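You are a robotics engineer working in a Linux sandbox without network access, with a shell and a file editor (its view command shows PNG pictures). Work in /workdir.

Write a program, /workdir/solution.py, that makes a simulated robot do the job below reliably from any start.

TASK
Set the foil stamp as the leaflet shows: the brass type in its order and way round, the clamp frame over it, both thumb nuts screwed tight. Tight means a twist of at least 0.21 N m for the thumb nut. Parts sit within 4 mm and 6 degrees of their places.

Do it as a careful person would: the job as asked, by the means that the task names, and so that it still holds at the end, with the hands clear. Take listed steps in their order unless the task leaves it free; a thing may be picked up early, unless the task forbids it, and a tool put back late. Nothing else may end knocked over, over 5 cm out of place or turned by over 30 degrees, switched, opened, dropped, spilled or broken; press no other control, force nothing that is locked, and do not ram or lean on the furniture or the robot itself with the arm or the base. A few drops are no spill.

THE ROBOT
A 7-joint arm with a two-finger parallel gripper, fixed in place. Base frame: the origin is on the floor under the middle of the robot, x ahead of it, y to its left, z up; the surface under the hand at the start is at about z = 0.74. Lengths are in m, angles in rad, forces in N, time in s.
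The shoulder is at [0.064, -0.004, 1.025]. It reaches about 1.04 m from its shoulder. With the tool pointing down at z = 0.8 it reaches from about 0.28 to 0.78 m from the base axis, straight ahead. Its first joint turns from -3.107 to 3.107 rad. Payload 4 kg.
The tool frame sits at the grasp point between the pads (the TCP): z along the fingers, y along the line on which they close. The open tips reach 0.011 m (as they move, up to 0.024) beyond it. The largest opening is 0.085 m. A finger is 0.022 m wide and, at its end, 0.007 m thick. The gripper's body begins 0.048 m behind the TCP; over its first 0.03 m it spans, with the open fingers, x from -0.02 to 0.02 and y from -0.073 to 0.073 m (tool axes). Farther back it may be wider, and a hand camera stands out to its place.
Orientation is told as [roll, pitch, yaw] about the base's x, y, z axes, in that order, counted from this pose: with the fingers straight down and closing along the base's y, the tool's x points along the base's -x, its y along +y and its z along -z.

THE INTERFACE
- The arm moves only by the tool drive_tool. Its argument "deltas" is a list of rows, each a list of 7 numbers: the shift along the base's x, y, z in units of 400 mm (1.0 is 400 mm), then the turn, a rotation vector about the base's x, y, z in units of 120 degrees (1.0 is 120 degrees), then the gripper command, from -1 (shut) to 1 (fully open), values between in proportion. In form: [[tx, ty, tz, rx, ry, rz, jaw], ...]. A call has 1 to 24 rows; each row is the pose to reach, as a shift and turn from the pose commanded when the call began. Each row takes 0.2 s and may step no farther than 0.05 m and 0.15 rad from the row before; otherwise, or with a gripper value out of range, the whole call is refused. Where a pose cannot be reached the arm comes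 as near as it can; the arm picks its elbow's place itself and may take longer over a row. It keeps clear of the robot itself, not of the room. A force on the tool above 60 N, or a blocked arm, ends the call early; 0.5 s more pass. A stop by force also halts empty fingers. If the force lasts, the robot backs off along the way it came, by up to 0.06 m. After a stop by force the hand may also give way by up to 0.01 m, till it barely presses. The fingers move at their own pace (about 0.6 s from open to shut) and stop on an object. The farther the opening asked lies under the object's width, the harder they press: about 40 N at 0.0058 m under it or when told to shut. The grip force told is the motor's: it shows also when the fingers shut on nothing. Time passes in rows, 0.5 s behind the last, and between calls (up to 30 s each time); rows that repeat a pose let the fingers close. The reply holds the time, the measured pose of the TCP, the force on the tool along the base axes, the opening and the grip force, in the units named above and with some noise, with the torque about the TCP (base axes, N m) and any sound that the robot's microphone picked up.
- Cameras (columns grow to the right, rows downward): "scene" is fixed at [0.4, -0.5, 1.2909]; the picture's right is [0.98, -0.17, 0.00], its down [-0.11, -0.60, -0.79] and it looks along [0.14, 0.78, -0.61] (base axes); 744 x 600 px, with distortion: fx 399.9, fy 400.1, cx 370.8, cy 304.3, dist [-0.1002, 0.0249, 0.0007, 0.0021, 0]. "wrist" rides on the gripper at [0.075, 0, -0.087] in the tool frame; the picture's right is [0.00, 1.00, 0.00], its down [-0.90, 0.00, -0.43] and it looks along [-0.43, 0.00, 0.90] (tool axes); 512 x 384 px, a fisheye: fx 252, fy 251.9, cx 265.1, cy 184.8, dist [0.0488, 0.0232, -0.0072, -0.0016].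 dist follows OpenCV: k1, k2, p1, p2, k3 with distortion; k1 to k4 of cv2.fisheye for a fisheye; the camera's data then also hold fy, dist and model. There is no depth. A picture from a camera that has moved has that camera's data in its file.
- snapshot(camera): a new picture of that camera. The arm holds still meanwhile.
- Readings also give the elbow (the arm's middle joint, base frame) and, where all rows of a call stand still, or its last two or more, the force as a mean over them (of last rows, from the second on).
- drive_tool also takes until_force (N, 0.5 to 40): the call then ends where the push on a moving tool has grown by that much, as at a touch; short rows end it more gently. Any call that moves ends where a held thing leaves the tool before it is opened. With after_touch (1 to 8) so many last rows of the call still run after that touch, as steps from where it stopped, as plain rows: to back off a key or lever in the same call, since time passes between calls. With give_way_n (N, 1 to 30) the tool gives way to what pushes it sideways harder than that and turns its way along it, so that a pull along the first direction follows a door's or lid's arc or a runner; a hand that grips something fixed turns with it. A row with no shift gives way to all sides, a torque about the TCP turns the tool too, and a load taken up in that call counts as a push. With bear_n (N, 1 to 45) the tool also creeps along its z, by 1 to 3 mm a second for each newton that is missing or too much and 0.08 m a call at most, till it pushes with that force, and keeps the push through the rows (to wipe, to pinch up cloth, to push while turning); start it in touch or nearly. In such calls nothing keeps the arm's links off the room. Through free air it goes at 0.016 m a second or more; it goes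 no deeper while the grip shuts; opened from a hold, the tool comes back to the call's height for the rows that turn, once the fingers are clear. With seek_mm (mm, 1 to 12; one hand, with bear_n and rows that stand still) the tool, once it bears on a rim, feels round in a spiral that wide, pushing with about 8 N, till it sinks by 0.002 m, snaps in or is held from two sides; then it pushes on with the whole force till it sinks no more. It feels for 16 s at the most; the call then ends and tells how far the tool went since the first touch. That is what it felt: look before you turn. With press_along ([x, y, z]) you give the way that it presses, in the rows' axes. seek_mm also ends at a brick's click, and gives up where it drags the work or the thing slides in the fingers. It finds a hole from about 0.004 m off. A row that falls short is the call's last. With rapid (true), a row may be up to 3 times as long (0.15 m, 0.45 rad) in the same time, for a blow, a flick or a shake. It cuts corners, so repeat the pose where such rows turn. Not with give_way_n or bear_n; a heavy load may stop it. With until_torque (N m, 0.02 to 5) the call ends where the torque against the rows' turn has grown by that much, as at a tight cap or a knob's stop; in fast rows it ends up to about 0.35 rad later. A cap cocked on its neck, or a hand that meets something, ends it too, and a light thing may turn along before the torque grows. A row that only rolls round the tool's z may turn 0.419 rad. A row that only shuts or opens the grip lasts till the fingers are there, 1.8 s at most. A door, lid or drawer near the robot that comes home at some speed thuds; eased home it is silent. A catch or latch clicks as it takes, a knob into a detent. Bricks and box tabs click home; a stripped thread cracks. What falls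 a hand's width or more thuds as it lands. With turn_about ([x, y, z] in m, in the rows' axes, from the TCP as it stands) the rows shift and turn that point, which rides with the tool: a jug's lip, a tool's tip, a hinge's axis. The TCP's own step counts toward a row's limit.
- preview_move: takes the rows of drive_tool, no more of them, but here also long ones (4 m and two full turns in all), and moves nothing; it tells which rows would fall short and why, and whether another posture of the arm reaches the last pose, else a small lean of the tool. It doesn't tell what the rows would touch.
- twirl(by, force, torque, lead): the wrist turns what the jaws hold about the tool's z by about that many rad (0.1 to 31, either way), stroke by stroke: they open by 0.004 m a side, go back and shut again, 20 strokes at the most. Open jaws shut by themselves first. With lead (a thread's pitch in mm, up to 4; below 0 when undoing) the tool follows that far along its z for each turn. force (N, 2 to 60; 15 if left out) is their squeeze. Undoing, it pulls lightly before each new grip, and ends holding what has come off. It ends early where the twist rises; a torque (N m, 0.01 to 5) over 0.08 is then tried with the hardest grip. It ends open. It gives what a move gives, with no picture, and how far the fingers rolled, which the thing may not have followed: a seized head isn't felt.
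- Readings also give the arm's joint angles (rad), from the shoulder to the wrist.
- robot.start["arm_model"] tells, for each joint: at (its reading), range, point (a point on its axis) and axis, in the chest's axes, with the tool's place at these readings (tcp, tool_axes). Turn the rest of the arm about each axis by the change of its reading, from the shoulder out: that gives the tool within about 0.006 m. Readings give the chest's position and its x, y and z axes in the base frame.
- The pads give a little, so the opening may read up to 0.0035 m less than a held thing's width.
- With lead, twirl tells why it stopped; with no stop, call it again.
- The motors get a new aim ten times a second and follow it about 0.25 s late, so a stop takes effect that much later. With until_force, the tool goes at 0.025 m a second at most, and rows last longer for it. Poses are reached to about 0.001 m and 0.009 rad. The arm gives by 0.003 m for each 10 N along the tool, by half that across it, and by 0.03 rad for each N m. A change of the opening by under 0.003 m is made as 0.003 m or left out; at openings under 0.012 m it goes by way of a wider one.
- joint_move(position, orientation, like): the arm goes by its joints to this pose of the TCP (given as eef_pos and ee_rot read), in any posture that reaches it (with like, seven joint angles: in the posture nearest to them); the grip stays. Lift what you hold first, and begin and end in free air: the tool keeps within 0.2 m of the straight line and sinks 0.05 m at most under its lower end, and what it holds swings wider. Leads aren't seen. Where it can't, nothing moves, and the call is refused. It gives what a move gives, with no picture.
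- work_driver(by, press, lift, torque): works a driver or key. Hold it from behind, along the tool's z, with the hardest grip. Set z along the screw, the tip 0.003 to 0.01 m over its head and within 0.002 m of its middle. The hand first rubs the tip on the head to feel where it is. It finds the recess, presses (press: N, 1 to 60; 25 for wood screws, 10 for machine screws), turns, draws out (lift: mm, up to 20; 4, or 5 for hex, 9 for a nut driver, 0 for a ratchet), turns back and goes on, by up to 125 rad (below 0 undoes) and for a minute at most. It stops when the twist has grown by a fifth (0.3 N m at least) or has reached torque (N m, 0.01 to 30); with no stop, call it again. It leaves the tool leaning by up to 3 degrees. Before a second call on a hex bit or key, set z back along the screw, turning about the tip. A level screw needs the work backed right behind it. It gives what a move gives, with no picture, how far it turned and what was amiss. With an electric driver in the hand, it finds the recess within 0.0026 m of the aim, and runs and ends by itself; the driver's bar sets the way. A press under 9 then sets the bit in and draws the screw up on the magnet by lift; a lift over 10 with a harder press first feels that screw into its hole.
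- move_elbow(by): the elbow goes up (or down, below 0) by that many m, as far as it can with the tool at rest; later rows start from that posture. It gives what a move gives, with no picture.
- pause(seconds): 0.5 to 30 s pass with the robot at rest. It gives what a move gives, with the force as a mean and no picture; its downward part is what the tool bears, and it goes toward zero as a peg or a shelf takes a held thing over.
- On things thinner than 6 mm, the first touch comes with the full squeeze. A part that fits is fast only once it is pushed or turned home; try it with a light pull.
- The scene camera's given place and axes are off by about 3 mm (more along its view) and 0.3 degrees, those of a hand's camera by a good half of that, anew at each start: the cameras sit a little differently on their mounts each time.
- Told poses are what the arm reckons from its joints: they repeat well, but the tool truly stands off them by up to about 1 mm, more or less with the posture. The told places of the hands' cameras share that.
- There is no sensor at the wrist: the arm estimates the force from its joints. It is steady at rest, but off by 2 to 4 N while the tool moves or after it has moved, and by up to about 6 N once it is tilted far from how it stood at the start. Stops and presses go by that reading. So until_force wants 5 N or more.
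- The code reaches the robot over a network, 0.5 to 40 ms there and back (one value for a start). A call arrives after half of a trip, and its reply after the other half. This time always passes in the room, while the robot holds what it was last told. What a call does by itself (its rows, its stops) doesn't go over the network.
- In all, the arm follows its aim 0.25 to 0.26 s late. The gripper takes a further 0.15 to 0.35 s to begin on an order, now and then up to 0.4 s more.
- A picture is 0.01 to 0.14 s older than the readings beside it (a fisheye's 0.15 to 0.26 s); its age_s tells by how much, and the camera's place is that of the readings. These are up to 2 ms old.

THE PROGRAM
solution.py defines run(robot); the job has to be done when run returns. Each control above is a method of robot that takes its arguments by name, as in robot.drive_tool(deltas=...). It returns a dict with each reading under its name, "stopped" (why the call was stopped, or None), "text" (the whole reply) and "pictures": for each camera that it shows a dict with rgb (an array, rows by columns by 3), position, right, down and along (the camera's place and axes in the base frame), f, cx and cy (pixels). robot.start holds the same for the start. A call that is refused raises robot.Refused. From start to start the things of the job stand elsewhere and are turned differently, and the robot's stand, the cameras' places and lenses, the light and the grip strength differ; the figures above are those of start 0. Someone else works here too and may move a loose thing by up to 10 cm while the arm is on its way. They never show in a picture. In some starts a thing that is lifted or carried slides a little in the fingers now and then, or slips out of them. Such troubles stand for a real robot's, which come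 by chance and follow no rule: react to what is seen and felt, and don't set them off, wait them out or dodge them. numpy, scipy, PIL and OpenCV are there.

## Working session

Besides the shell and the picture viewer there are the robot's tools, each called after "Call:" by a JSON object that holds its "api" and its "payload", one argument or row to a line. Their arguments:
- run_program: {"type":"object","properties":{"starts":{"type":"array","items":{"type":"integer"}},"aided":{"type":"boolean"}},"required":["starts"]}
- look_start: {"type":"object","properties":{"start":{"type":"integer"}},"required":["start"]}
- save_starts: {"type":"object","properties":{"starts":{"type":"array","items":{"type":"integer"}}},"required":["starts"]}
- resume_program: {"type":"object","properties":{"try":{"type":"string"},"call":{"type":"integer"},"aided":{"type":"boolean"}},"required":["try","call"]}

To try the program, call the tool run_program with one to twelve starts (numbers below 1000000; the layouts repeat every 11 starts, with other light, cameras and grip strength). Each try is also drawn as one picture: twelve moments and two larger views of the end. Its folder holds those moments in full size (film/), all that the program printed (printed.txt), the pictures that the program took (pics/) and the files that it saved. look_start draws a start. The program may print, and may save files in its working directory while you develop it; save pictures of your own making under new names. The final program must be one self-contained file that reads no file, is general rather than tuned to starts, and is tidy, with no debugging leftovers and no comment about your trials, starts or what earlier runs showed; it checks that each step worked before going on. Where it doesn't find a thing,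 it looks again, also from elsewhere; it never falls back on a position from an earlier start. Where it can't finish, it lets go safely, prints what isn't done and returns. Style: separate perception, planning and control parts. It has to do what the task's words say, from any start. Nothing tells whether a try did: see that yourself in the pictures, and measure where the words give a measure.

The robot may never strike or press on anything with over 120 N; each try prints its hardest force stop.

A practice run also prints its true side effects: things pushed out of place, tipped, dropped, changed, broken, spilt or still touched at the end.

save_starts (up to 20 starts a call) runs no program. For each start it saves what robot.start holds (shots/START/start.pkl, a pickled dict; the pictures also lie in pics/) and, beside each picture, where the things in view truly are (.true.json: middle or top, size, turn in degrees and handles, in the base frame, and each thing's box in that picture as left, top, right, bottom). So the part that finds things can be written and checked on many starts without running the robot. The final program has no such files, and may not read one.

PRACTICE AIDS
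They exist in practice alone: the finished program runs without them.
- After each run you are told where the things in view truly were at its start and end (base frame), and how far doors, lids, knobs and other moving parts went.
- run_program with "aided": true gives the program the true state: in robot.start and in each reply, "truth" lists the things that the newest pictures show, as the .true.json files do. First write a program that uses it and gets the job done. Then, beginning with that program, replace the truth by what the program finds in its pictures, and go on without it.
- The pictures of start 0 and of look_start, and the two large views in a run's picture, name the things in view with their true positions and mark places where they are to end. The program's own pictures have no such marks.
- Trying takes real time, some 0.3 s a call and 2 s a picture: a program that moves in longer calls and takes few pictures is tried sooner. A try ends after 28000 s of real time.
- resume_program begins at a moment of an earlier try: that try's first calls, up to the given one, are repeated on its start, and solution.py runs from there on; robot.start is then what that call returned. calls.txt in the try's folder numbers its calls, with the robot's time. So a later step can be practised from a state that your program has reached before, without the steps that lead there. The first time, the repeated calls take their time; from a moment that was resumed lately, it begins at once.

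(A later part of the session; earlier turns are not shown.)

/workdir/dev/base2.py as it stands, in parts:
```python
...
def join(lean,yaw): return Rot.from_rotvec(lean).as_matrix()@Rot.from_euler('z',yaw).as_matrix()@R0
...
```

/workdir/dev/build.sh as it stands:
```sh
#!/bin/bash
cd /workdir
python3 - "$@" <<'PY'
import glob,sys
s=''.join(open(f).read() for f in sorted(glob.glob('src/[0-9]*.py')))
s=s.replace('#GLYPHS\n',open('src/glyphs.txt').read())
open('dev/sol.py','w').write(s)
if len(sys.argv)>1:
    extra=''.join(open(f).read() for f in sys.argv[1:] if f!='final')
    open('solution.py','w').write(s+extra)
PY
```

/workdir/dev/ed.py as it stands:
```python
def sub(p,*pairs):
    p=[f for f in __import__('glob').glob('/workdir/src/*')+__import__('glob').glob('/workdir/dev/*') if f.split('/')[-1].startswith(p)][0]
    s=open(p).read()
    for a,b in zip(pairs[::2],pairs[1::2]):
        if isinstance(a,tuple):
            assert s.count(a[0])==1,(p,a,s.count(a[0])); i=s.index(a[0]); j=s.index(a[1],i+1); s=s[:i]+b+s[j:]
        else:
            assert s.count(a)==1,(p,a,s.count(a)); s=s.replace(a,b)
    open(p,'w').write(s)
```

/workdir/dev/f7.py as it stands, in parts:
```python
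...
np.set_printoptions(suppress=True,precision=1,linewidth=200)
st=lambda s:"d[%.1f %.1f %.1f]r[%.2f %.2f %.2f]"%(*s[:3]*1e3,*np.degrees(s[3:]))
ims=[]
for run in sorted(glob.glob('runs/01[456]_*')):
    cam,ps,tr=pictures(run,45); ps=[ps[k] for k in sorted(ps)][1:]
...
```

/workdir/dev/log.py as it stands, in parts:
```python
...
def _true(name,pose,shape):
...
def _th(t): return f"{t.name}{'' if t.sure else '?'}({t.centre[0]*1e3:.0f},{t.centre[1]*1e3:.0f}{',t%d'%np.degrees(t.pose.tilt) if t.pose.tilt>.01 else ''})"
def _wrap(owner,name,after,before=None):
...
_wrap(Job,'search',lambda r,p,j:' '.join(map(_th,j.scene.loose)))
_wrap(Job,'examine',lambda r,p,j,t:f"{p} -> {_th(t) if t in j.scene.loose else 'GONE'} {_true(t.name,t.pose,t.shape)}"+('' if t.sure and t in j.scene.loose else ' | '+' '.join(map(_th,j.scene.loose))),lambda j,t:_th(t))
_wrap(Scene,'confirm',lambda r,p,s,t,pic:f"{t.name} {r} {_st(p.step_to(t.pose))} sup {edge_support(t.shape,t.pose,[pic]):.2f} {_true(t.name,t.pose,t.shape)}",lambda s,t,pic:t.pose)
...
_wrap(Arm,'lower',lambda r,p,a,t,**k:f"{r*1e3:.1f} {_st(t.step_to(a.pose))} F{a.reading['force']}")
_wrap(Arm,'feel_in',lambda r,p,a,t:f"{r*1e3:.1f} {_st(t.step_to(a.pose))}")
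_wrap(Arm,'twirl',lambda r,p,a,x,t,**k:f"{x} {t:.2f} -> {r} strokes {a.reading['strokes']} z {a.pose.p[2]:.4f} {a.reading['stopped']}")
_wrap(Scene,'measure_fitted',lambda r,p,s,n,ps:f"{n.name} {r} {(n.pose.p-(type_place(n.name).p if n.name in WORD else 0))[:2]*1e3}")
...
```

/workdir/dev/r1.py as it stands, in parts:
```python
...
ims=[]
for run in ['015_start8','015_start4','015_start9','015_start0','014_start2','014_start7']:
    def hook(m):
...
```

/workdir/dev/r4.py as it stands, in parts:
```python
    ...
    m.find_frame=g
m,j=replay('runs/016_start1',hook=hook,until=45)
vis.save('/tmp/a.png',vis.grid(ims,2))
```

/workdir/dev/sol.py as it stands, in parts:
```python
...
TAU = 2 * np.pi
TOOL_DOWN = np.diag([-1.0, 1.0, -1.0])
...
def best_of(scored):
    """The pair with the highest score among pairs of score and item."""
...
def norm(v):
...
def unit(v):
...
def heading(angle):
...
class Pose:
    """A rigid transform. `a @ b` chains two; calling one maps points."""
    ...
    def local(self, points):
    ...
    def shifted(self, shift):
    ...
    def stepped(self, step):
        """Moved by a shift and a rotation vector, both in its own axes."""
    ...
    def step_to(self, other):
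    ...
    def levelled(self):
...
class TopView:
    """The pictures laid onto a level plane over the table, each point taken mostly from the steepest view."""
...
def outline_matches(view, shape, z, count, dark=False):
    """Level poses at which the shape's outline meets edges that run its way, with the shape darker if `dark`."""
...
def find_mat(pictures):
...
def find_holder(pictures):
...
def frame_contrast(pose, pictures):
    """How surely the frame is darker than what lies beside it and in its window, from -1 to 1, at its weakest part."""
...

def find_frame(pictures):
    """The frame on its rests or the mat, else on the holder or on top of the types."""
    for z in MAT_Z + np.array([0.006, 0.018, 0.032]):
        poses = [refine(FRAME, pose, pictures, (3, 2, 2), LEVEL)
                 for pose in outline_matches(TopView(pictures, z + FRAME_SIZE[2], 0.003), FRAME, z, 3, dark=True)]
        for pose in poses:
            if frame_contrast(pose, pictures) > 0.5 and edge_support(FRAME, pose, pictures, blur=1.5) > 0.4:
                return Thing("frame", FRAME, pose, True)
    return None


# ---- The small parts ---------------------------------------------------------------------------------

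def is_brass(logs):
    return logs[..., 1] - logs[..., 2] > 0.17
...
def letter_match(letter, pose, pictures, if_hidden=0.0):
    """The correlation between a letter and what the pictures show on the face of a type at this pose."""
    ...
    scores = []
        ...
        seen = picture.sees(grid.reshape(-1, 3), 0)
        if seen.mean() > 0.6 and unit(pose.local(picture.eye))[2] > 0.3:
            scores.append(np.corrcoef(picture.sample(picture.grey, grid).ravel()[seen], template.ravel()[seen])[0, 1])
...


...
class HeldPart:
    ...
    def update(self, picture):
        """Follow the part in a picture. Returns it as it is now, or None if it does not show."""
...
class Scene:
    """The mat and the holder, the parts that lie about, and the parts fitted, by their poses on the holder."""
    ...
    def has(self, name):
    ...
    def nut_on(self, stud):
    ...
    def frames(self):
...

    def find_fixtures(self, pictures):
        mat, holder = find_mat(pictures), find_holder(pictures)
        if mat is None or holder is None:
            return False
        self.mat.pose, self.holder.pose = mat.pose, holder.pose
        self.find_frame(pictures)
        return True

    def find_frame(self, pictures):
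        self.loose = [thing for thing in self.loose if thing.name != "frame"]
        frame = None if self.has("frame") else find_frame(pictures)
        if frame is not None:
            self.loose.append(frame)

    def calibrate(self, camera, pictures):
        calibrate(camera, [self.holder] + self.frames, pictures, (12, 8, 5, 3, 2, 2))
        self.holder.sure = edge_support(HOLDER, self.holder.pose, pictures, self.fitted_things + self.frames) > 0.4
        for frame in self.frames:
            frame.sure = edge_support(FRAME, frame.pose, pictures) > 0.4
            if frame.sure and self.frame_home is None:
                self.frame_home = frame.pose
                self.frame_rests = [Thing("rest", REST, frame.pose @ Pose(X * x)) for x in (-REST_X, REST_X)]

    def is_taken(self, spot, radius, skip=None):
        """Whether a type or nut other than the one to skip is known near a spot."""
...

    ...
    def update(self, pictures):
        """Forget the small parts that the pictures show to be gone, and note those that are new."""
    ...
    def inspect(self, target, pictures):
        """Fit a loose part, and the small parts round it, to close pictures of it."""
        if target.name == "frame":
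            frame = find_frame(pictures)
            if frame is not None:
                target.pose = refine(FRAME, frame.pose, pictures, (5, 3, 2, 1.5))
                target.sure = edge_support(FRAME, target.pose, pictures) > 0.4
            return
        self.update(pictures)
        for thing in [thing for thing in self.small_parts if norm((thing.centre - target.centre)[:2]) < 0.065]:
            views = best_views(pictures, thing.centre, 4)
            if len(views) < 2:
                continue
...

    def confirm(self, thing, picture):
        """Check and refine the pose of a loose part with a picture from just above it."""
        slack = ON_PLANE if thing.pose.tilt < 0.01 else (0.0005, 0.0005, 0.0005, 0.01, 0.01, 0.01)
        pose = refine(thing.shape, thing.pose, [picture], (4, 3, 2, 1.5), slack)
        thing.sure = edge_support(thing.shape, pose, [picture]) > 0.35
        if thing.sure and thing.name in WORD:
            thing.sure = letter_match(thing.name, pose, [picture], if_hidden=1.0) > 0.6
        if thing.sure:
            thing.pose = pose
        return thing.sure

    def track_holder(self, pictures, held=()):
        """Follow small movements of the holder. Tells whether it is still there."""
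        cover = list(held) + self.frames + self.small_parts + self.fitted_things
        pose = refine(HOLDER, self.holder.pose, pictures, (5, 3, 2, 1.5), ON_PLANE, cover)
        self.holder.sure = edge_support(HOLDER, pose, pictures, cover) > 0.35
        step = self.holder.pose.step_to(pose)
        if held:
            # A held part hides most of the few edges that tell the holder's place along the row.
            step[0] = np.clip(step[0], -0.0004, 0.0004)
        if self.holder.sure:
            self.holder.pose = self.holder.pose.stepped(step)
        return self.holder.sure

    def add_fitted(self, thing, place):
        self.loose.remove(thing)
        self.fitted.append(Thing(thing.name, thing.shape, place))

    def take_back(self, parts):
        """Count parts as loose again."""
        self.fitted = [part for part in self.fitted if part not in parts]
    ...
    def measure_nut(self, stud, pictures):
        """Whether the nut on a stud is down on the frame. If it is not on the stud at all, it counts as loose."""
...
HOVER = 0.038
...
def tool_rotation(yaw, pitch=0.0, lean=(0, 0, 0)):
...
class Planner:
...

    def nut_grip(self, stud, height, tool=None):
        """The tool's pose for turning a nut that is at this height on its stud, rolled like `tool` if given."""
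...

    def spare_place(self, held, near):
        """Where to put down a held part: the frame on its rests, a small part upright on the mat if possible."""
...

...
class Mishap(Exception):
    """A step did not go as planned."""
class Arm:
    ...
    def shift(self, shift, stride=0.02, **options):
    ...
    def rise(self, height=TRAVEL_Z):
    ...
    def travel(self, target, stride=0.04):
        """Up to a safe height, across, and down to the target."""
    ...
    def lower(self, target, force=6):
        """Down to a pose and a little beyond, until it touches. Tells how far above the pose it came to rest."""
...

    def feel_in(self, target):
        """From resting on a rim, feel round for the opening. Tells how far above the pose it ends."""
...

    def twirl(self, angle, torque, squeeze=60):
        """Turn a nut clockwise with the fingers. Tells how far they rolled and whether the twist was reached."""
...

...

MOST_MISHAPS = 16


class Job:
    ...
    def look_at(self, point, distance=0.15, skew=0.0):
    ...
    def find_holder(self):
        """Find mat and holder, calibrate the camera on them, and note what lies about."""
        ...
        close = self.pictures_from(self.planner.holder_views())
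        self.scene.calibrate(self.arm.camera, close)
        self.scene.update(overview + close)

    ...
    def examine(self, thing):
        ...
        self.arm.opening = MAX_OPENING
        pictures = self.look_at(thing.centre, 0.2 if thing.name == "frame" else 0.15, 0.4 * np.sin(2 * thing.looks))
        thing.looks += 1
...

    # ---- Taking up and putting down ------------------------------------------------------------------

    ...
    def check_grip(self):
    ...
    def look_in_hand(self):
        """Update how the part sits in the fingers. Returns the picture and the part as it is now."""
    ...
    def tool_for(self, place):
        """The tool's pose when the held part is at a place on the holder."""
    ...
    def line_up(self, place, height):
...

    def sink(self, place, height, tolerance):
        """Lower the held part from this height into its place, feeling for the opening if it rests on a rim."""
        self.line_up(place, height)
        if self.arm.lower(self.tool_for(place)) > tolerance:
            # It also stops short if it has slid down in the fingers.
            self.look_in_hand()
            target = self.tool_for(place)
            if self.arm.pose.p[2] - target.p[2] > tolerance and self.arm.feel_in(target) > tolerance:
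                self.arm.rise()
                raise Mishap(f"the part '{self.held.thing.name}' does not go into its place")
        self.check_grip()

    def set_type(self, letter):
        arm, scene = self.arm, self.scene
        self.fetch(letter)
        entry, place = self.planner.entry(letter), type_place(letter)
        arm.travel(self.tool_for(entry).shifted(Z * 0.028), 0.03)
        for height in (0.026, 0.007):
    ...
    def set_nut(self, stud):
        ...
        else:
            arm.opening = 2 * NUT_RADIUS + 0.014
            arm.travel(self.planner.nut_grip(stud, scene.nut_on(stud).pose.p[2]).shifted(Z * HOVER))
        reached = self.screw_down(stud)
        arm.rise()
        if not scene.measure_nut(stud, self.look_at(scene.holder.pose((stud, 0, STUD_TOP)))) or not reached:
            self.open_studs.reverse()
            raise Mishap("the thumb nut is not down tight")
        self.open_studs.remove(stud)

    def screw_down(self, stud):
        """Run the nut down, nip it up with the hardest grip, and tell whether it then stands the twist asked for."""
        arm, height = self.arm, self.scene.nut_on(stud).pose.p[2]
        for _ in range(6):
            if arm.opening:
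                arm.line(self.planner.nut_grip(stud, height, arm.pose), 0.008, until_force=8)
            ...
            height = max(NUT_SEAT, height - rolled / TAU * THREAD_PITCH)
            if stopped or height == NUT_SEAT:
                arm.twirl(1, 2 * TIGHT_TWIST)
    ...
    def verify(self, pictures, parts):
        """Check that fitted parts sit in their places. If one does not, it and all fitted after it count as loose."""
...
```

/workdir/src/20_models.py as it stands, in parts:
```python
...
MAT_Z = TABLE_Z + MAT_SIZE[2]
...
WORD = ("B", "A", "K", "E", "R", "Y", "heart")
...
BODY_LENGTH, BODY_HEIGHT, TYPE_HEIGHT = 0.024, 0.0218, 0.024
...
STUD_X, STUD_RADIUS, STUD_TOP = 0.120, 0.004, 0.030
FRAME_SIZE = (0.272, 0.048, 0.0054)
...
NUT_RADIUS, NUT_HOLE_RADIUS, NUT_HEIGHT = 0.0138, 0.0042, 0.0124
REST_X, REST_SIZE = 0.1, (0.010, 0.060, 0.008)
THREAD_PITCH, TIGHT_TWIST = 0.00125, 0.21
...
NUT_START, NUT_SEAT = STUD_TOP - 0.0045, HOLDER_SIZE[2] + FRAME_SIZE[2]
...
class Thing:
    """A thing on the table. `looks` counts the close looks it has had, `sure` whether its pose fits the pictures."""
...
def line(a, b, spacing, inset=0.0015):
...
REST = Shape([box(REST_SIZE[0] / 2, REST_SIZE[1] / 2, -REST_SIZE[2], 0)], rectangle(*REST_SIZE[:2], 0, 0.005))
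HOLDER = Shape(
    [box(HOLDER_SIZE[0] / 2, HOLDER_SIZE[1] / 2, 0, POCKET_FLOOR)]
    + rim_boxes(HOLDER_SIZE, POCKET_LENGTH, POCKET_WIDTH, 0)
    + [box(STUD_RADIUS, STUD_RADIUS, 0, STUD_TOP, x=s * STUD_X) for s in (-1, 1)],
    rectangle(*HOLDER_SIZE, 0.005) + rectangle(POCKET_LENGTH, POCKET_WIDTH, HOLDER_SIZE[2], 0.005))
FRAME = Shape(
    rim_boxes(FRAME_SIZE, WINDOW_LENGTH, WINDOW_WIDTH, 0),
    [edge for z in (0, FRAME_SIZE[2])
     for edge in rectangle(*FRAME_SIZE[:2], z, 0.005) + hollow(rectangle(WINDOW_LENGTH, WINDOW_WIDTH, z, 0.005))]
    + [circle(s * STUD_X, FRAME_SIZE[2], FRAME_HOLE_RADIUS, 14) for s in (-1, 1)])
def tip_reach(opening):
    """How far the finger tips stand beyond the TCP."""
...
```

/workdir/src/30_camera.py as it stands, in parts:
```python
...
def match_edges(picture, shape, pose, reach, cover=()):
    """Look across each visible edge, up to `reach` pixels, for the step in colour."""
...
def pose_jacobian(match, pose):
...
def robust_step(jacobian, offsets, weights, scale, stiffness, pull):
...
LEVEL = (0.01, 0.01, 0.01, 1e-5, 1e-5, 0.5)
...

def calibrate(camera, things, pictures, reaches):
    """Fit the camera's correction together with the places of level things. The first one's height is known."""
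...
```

```bash
cd /workdir && cat > dev/e6.py <<'EOF'
from ed import sub
s=open('/workdir/src/30_camera.py').read(); i=s.index('def calibrate(')
s=s[:i]+'''def calibrate(camera, thing, pictures, cover):
    """Fit the camera's correction together with the place of a level thing of known height."""
    slack = np.r_[[0.003] * 3, [0.002] * 3, ON_PLANE]
    for reach in (12, 8, 5, 3, 2, 2):
        matches = [match_edges(picture, thing.shape, thing.pose, reach, cover) for picture in pictures]
        jacobian = np.vstack([np.c_[-pose_jacobian(match, picture.pose), pose_jacobian(match, thing.pose)]
                              for match, picture in zip(matches, pictures)])
        step = robust_step(jacobian, np.concatenate([match.offsets for match in matches]),
                           0.1 * np.concatenate([match.weights for match in matches]), max(0.5, reach / 5),
                           1 / slack ** 2, np.r_[camera.correction.step_to(Pose()), np.zeros(6)])
        camera.correction, thing.pose = camera.correction.stepped(step[:6]), thing.pose.stepped(step[6:]).levelled()


'''
s=s.replace('''def calibrate(''','''def refine_around(shape, pose, pictures, shifts, slack, cover=()):
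    """The best supported of the fits that begin at these shifts along the shape's x and y, with its support."""
    fits = [refine(shape, pose @ Pose((x, y, 0)), pictures, (6, 4, 3, 1.5), slack, cover)
            for x, y in itertools.product(shifts, repeat=2)]
    return best_of((edge_support(shape, fit, pictures, cover), fit) for fit in fits)


def calibrate(''')
open('/workdir/src/30_camera.py','w').write(s)
sub('40_',
('def find_frame(pictures):','# ---- The small parts'),
'''def find_frame(pictures):
    """The frame on its rests or the mat, else on the holder or on top of the types. Its shadow blurs the first match."""
    for z in MAT_Z + np.array([0.006, 0.018, 0.032]):
        for rough in outline_matches(TopView(pictures, z + FRAME_SIZE[2], 0.003), FRAME, z, 1, dark=True):
            support, pose = refine_around(FRAME, rough, pictures, np.linspace(-0.01, 0.01, 5), LEVEL)
            tipped = refine(FRAME, pose, pictures, (5, 3, 2, 1.5))
            if tipped.tilt > 0.03 and edge_support(FRAME, tipped, pictures) > support + 0.05:
                support, pose = edge_support(FRAME, tipped, pictures), tipped
            if frame_contrast(pose, pictures) > 0.3:
                return Thing("frame", FRAME, pose, support > 0.55)
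    return None


''',
('    def find_fixtures','    def is_taken'),
'''    def find_fixtures(self, pictures):
        mat, holder = find_mat(pictures), find_holder(pictures)
        if mat is None or holder is None:
            return False
        self.mat.pose, self.holder.pose = mat.pose, holder.pose
        return True

    def calibrate(self, camera, pictures):
        calibrate(camera, self.holder, pictures, self.fitted_things)
        return self.track_holder(pictures)

    def find_frame(self, pictures):
        self.loose = [thing for thing in self.loose if thing.name != "frame"]
        frame = None if self.has("frame") else find_frame(pictures)
        if frame is None:
            return
        self.loose.append(frame)
        if self.frame_home is None and frame.sure:
            self.frame_home = frame.pose
            self.frame_rests = [Thing("rest", REST, frame.pose @ Pose(X * x)) for x in (-REST_X, REST_X)]

''',
'''            frame = find_frame(pictures)
            if frame is not None:
                target.pose = refine(FRAME, frame.pose, pictures, (5, 3, 2, 1.5))
                target.sure = edge_support(FRAME, target.pose, pictures) > 0.4
            return
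''','''            self.find_frame(pictures)
            for frame in self.frames:
                frame.looks = target.looks
            return
''',
('    def confirm(self','    def add_fitted'),
'''    def confirm(self, thing, picture):
        """Check and refine the pose of a loose part from just above it. Less is asked once it has been seen there twice."""
        slack = ON_PLANE if thing.pose.tilt < 0.01 else (0.0005, 0.0005, 0.0005, 0.01, 0.01, 0.01)
        pose, strict = refine(thing.shape, thing.pose, [picture], (4, 3, 2, 1.5), slack), thing.looks < 2
        thing.sure = edge_support(thing.shape, pose, [picture]) > (0.55 if strict else 0.4)
        if thing.sure and strict and thing.name in WORD:
            thing.sure = letter_match(thing.name, pose, [picture], if_hidden=1.0) > 0.5
        if thing.sure and strict and thing.name == "frame":
            thing.sure = frame_contrast(pose, [picture]) > 0.3
        if thing.sure:
            thing.pose = pose
        return thing.sure

    def track_holder(self, pictures, held=()):
        """Follow small movements of the holder. Tells whether it is still there."""
        cover = list(held) + self.frames + self.small_parts + self.fitted_things
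        pose = refine(HOLDER, self.holder.pose, pictures, (5, 3, 2, 1.5), ON_PLANE, cover)
        support, step = edge_support(HOLDER, pose, pictures, cover), self.holder.pose.step_to(pose)
        if held:
            # A held part hides most of the few edges that tell the holder's place along the row.
            step[0] = np.clip(step[0], -0.0004, 0.0004)
        elif support < 0.75:
            support, pose = refine_around(HOLDER, pose, pictures, (-0.005, 0, 0.005), ON_PLANE, cover)
            step = self.holder.pose.step_to(pose)
        self.holder.sure = support > 0.6
        if self.holder.sure:
            self.holder.pose = self.holder.pose.stepped(step)
        return self.holder.sure

''',
"if seen.mean() > 0.6 and unit(pose.local(picture.eye))[2] > 0.3:","if seen.mean() > 0.6 and unit(pose.local(picture.eye) - Z * TYPE_HEIGHT)[2] > 0.5:")
sub('70_',('    def feel_in','    def twirl'),'')
sub('80_',
'''        self.scene.calibrate(self.arm.camera, close)
''','''        if not self.scene.calibrate(self.arm.camera, close):
            raise Mishap("the holder does not look as expected")
        self.scene.find_frame(overview + close)
''',
('        pictures = self.look_at(thing.centre, 0.2','    # ---- Taking up'),
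'''        self.scene.inspect(thing, self.look_at(thing.centre, 0.2 if thing.name == "frame" else 0.15,
                                               0.4 * np.sin(2 * thing.looks)))

''',
('    def sink(self','    def set_type'),
'''    def sink(self, place, height, tolerance):
        """Lower the held part from this height into its place. If it lands on a rim, lift it and try close by."""
        for offset in TRIAL_OFFSETS:
            spot = place @ Pose(offset)
            self.line_up(spot, height)
            if self.arm.lower(self.tool_for(spot)) > tolerance:
                # It also stops short if it has slid down in the fingers.
                self.look_in_hand()
            self.check_grip()
            short = self.arm.pose.p[2] - self.tool_for(spot).p[2]
            if short <= tolerance:
                return
            self.arm.shift(Z * max(height - short, 0.003), 0.006)
        self.arm.rise()
        raise Mishap(f"the part '{self.held.thing.name}' does not go into its place")

''',
'''MOST_MISHAPS = 16
''','''MOST_MISHAPS = 16
TRIAL_OFFSETS = [Z * 0] + [0.0013 * heading(TAU * i / 8) for i in (4, 0, 2, 6, 1, 5, 3, 7)]
''',
('            arm.opening = 2 * NUT_RADIUS + 0.014','    def screw_down'),
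'''            arm.opening = 2 * NUT_RADIUS + 0.014
            grip = self.planner.nut_grip(stud)
            arm.travel(grip.shifted(Z * HOVER))
            arm.line(grip, 0.008, until_force=8)
        reached = self.screw_down(stud)
        arm.rise()
        pictures = self.look_at(scene.holder.pose((stud, 0, STUD_TOP)))
        self.verify(pictures, [])
        if not scene.measure_nut(stud, pictures) or not reached:
            self.open_studs.reverse()
            raise Mishap("the thumb nut is not down tight")
        self.open_studs.remove(stud)

''',
('        arm, height = self.arm, self.scene.nut_on','            if stopped or height'),
'''        arm, nut = self.arm, self.scene.nut_on(stud)
        for _ in range(6):
            rolled, stopped = arm.twirl(13.5 if nut.pose.p[2] > NUT_SEAT else 4, 1.1 * TIGHT_TWIST, squeeze=25)
            nut.pose = Pose((stud, 0, max(NUT_SEAT, nut.pose.p[2] - rolled / TAU * THREAD_PITCH)))
            arm.line(self.planner.nut_regrip(stud, arm.pose), 0.008, until_force=8)
''',
"if stopped or height == NUT_SEAT:","if stopped or nut.pose.p[2] == NUT_SEAT:")
sub('50_',('    def nut_grip(','    def spare_place'),
'''    def nut_grip(self, stud):
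        """The tool's pose for turning the nut on a stud."""
        holder, nut = self.scene.holder.pose, self.scene.nut_on(stud).pose
        return Pose(holder(nut(Z * (0.003 + tip_reach(2 * NUT_RADIUS)))), tool_rotation(holder.yaw))

    def nut_regrip(self, stud, tool):
        """The tool upright and at the right height again after a turn, which has centred it on the nut."""
        return Pose((*tool.p[:2], self.nut_grip(stud).p[2]), tool_rotation(Pose(R=tool.R @ TOOL_DOWN).yaw))

''')
sub('40_','''        """Fit a loose part, and the small parts round it, to close pictures of it."""
        if target.name == "frame":
            self.find_frame(pictures)
            for frame in self.frames:
                frame.looks = target.looks
            return
        self.update(pictures)
        for thing in [thing for thing in self.small_parts if norm((thing.centre - target.centre)[:2]) < 0.065]:
''','''        """Fit a loose part, and the small parts round it, to close pictures of it."""
        if target.name == "frame":
            self.find_frame(pictures)
            for frame in self.frames:
                frame.looks = target.looks + 1
            return
        self.update(pictures)
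        near = [thing for thing in self.small_parts if norm((thing.centre - target.centre)[:2]) < 0.065]
        target.looks += 1
        for thing in near:
''')
sub('log.py',('''_wrap(Arm,'feel_in',''',"_wrap(Arm,'twirl'"),'',
'''lambda r,p,j,t:f"{p} -> {_th(t) if t in j.scene.loose else 'GONE'} {_true(t.name,t.pose,t.shape)}"''','''lambda r,p,j,t:(f"{p} -> "+' '.join(_th(t)+_true(t.name,t.pose,t.shape) for t in j.scene.frames)) if t.name=='frame' else f"{p} -> {_th(t) if t in j.scene.loose else 'GONE'} {_true(t.name,t.pose,t.shape)}"''')
EOF
./py dev/e6.py && dev/build.sh && cat > dev/f8.py <<'EOF'
from dump import *
import time
np.set_printoptions(suppress=True,precision=1,linewidth=200)
for run in sorted(glob.glob('runs/01[456]_*')):
    cam,ps,tr=pictures(run,45); ps=[ps[k] for k in sorted(ps)][1:12]
    t=[x for k in tr for x in tr[k] or [] if 'frame' in x['name']][0]['centre']
    sc=Scene(); t0=time.time(); a=sc.find_fixtures(ps[:5]); b=sc.calibrate(cam,ps[5:]); t1=time.time(); sc.find_frame(ps); f=sc.frames[0]
    print(run,a,b,f.sure,(f.centre-t)*1e3,np.degrees([f.pose.yaw,f.pose.tilt]),'%.2f %.2f'%(edge_support(FRAME,f.pose,ps),frame_contrast(f.pose,ps)),round(t1-t0,1),round(time.time()-t1,1))
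# frame examined later, and confirm pictures
for run,ns in (('016_start1',(362,370)),('015_start8',(396,404)),('015_start4',(456,464))):
    cam,ps,tr=pictures('runs/'+run,ns[1]); first=[ps[k] for k in sorted(ps)][1:12]; sc=Scene(); sc.find_fixtures(first[:5]); sc.calibrate(cam,first[5:])
    q=[ps[k] for k in ps if k>=ns[0]]; t=[x for x in tr[ns[1]] or [] if 'frame' in x['name']][0]['centre']
    f=find_frame(q); print(run,len(q),f and (f.sure,(f.centre-t)*1e3,np.degrees([f.pose.yaw,f.pose.tilt]),edge_support(FRAME,f.pose,q),frame_contrast(f.pose,q)))
import re
for run in sorted(glob.glob('runs/01[456]_*')):
    ns=[int(m) for m in re.findall(r'\[(\d+) t=\d+\] confirm frame',open(run+'/trace.txt').read())]
    if not ns: continue
    cam,ps,tr=pictures(run,ns[0]); first=[ps[k] for k in sorted(ps)][1:12]; sc=Scene(); sc.find_fixtures(first[:5]); sc.calibrate(cam,first[5:]); sc.find_frame(first); f=sc.frames[0]
    print(run,sc.confirm(f,ps[ns[0]]),'%.2f %.2f'%(edge_support(FRAME,f.pose,[ps[ns[0]]]),frame_contrast(f.pose,[ps[ns[0]]])))
EOF
./py dev/f8.py
```

```text
runs/014_start2 True True True [-0.   0.2  0.4] [90.2  0. ] 0.85 0.79 2.3 7.1
runs/014_start7 True True True [-0.2  0.2  0.4] [90.  0.] 0.77 0.66 1.9 6.6
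runs/015_start0 True True True [0.  0.3 0.6] [90.  0.] 0.73 0.79 1.9 6.9
runs/015_start3 True True True [-0.9  0.8  0.6] [90.1  0. ] 0.73 0.79 2.0 7.2
runs/015_start4 True True True [-0.2  1.4  0.4] [90.1  0. ] 0.72 0.84 2.1 7.2
runs/015_start5 True True True [-0.2  0.2  0.5] [90.1  0. ] 0.74 0.76 2.0 6.2
runs/015_start8 True True True [-0.8  0.   0.7] [89.9  0. ] 0.79 0.81 2.2 6.9
runs/015_start9 True True True [-0.  -0.2  0.4] [90.1  0. ] 0.75 0.75 2.0 6.7
runs/016_start1 True True True [-0.5  0.2  0.6] [90.  0.] 0.82 0.78 2.0 7.0
runs/016_start10 True True True [-0.4  0.6  0.5] [90.  0.] 0.74 0.80 2.1 6.3
runs/016_start3 True True True [-1.   0.9  0.5] [90.  0.] 0.73 0.78 1.8 7.0
runs/016_start5 True True True [-0.2  0.2  0.5] [90.  0.] 0.74 0.77 2.2 6.8
runs/016_start6 True True True [ 0.4 -0.   0.4] [89.9  0. ] 0.74 0.77 2.0 7.1
runs/016_start8 True True True [-0.8  0.1  0.7] [89.9  0. ] 0.78 0.82 2.4 7.3
016_start1 3 (np.True_, array([-0.4, -0.6,  0.6]), array([68.5,  0. ]), np.float64(0.8163309854774345), 0.8781086802482605)
015_start8 3 (np.True_, array([-0.7,  0. , -0.3]), array([90.,  0.]), np.float64(0.6863333069427638), 0.3398689329624176)
015_start4 3 (np.True_, array([ 0.4,  1.7, -1.4]), array([90.1,  0. ]), np.float64(0.6533302678310422), 0.3596845865249634)
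runs/014_start2 True 0.83 1.00
runs/014_start7 True 0.82 1.00
runs/015_start0 True 0.68 1.00
runs/015_start4 True 0.67 1.00
runs/015_start8 True 0.80 1.00
runs/015_start9 True 0.78 1.00
runs/016_start1 True 0.83 1.00
runs/016_start10 True 0.79 1.00
runs/016_start5 True 0.74 1.00
runs/016_start6 True 0.76 1.00
runs/016_start8 True 0.80 1.00
```

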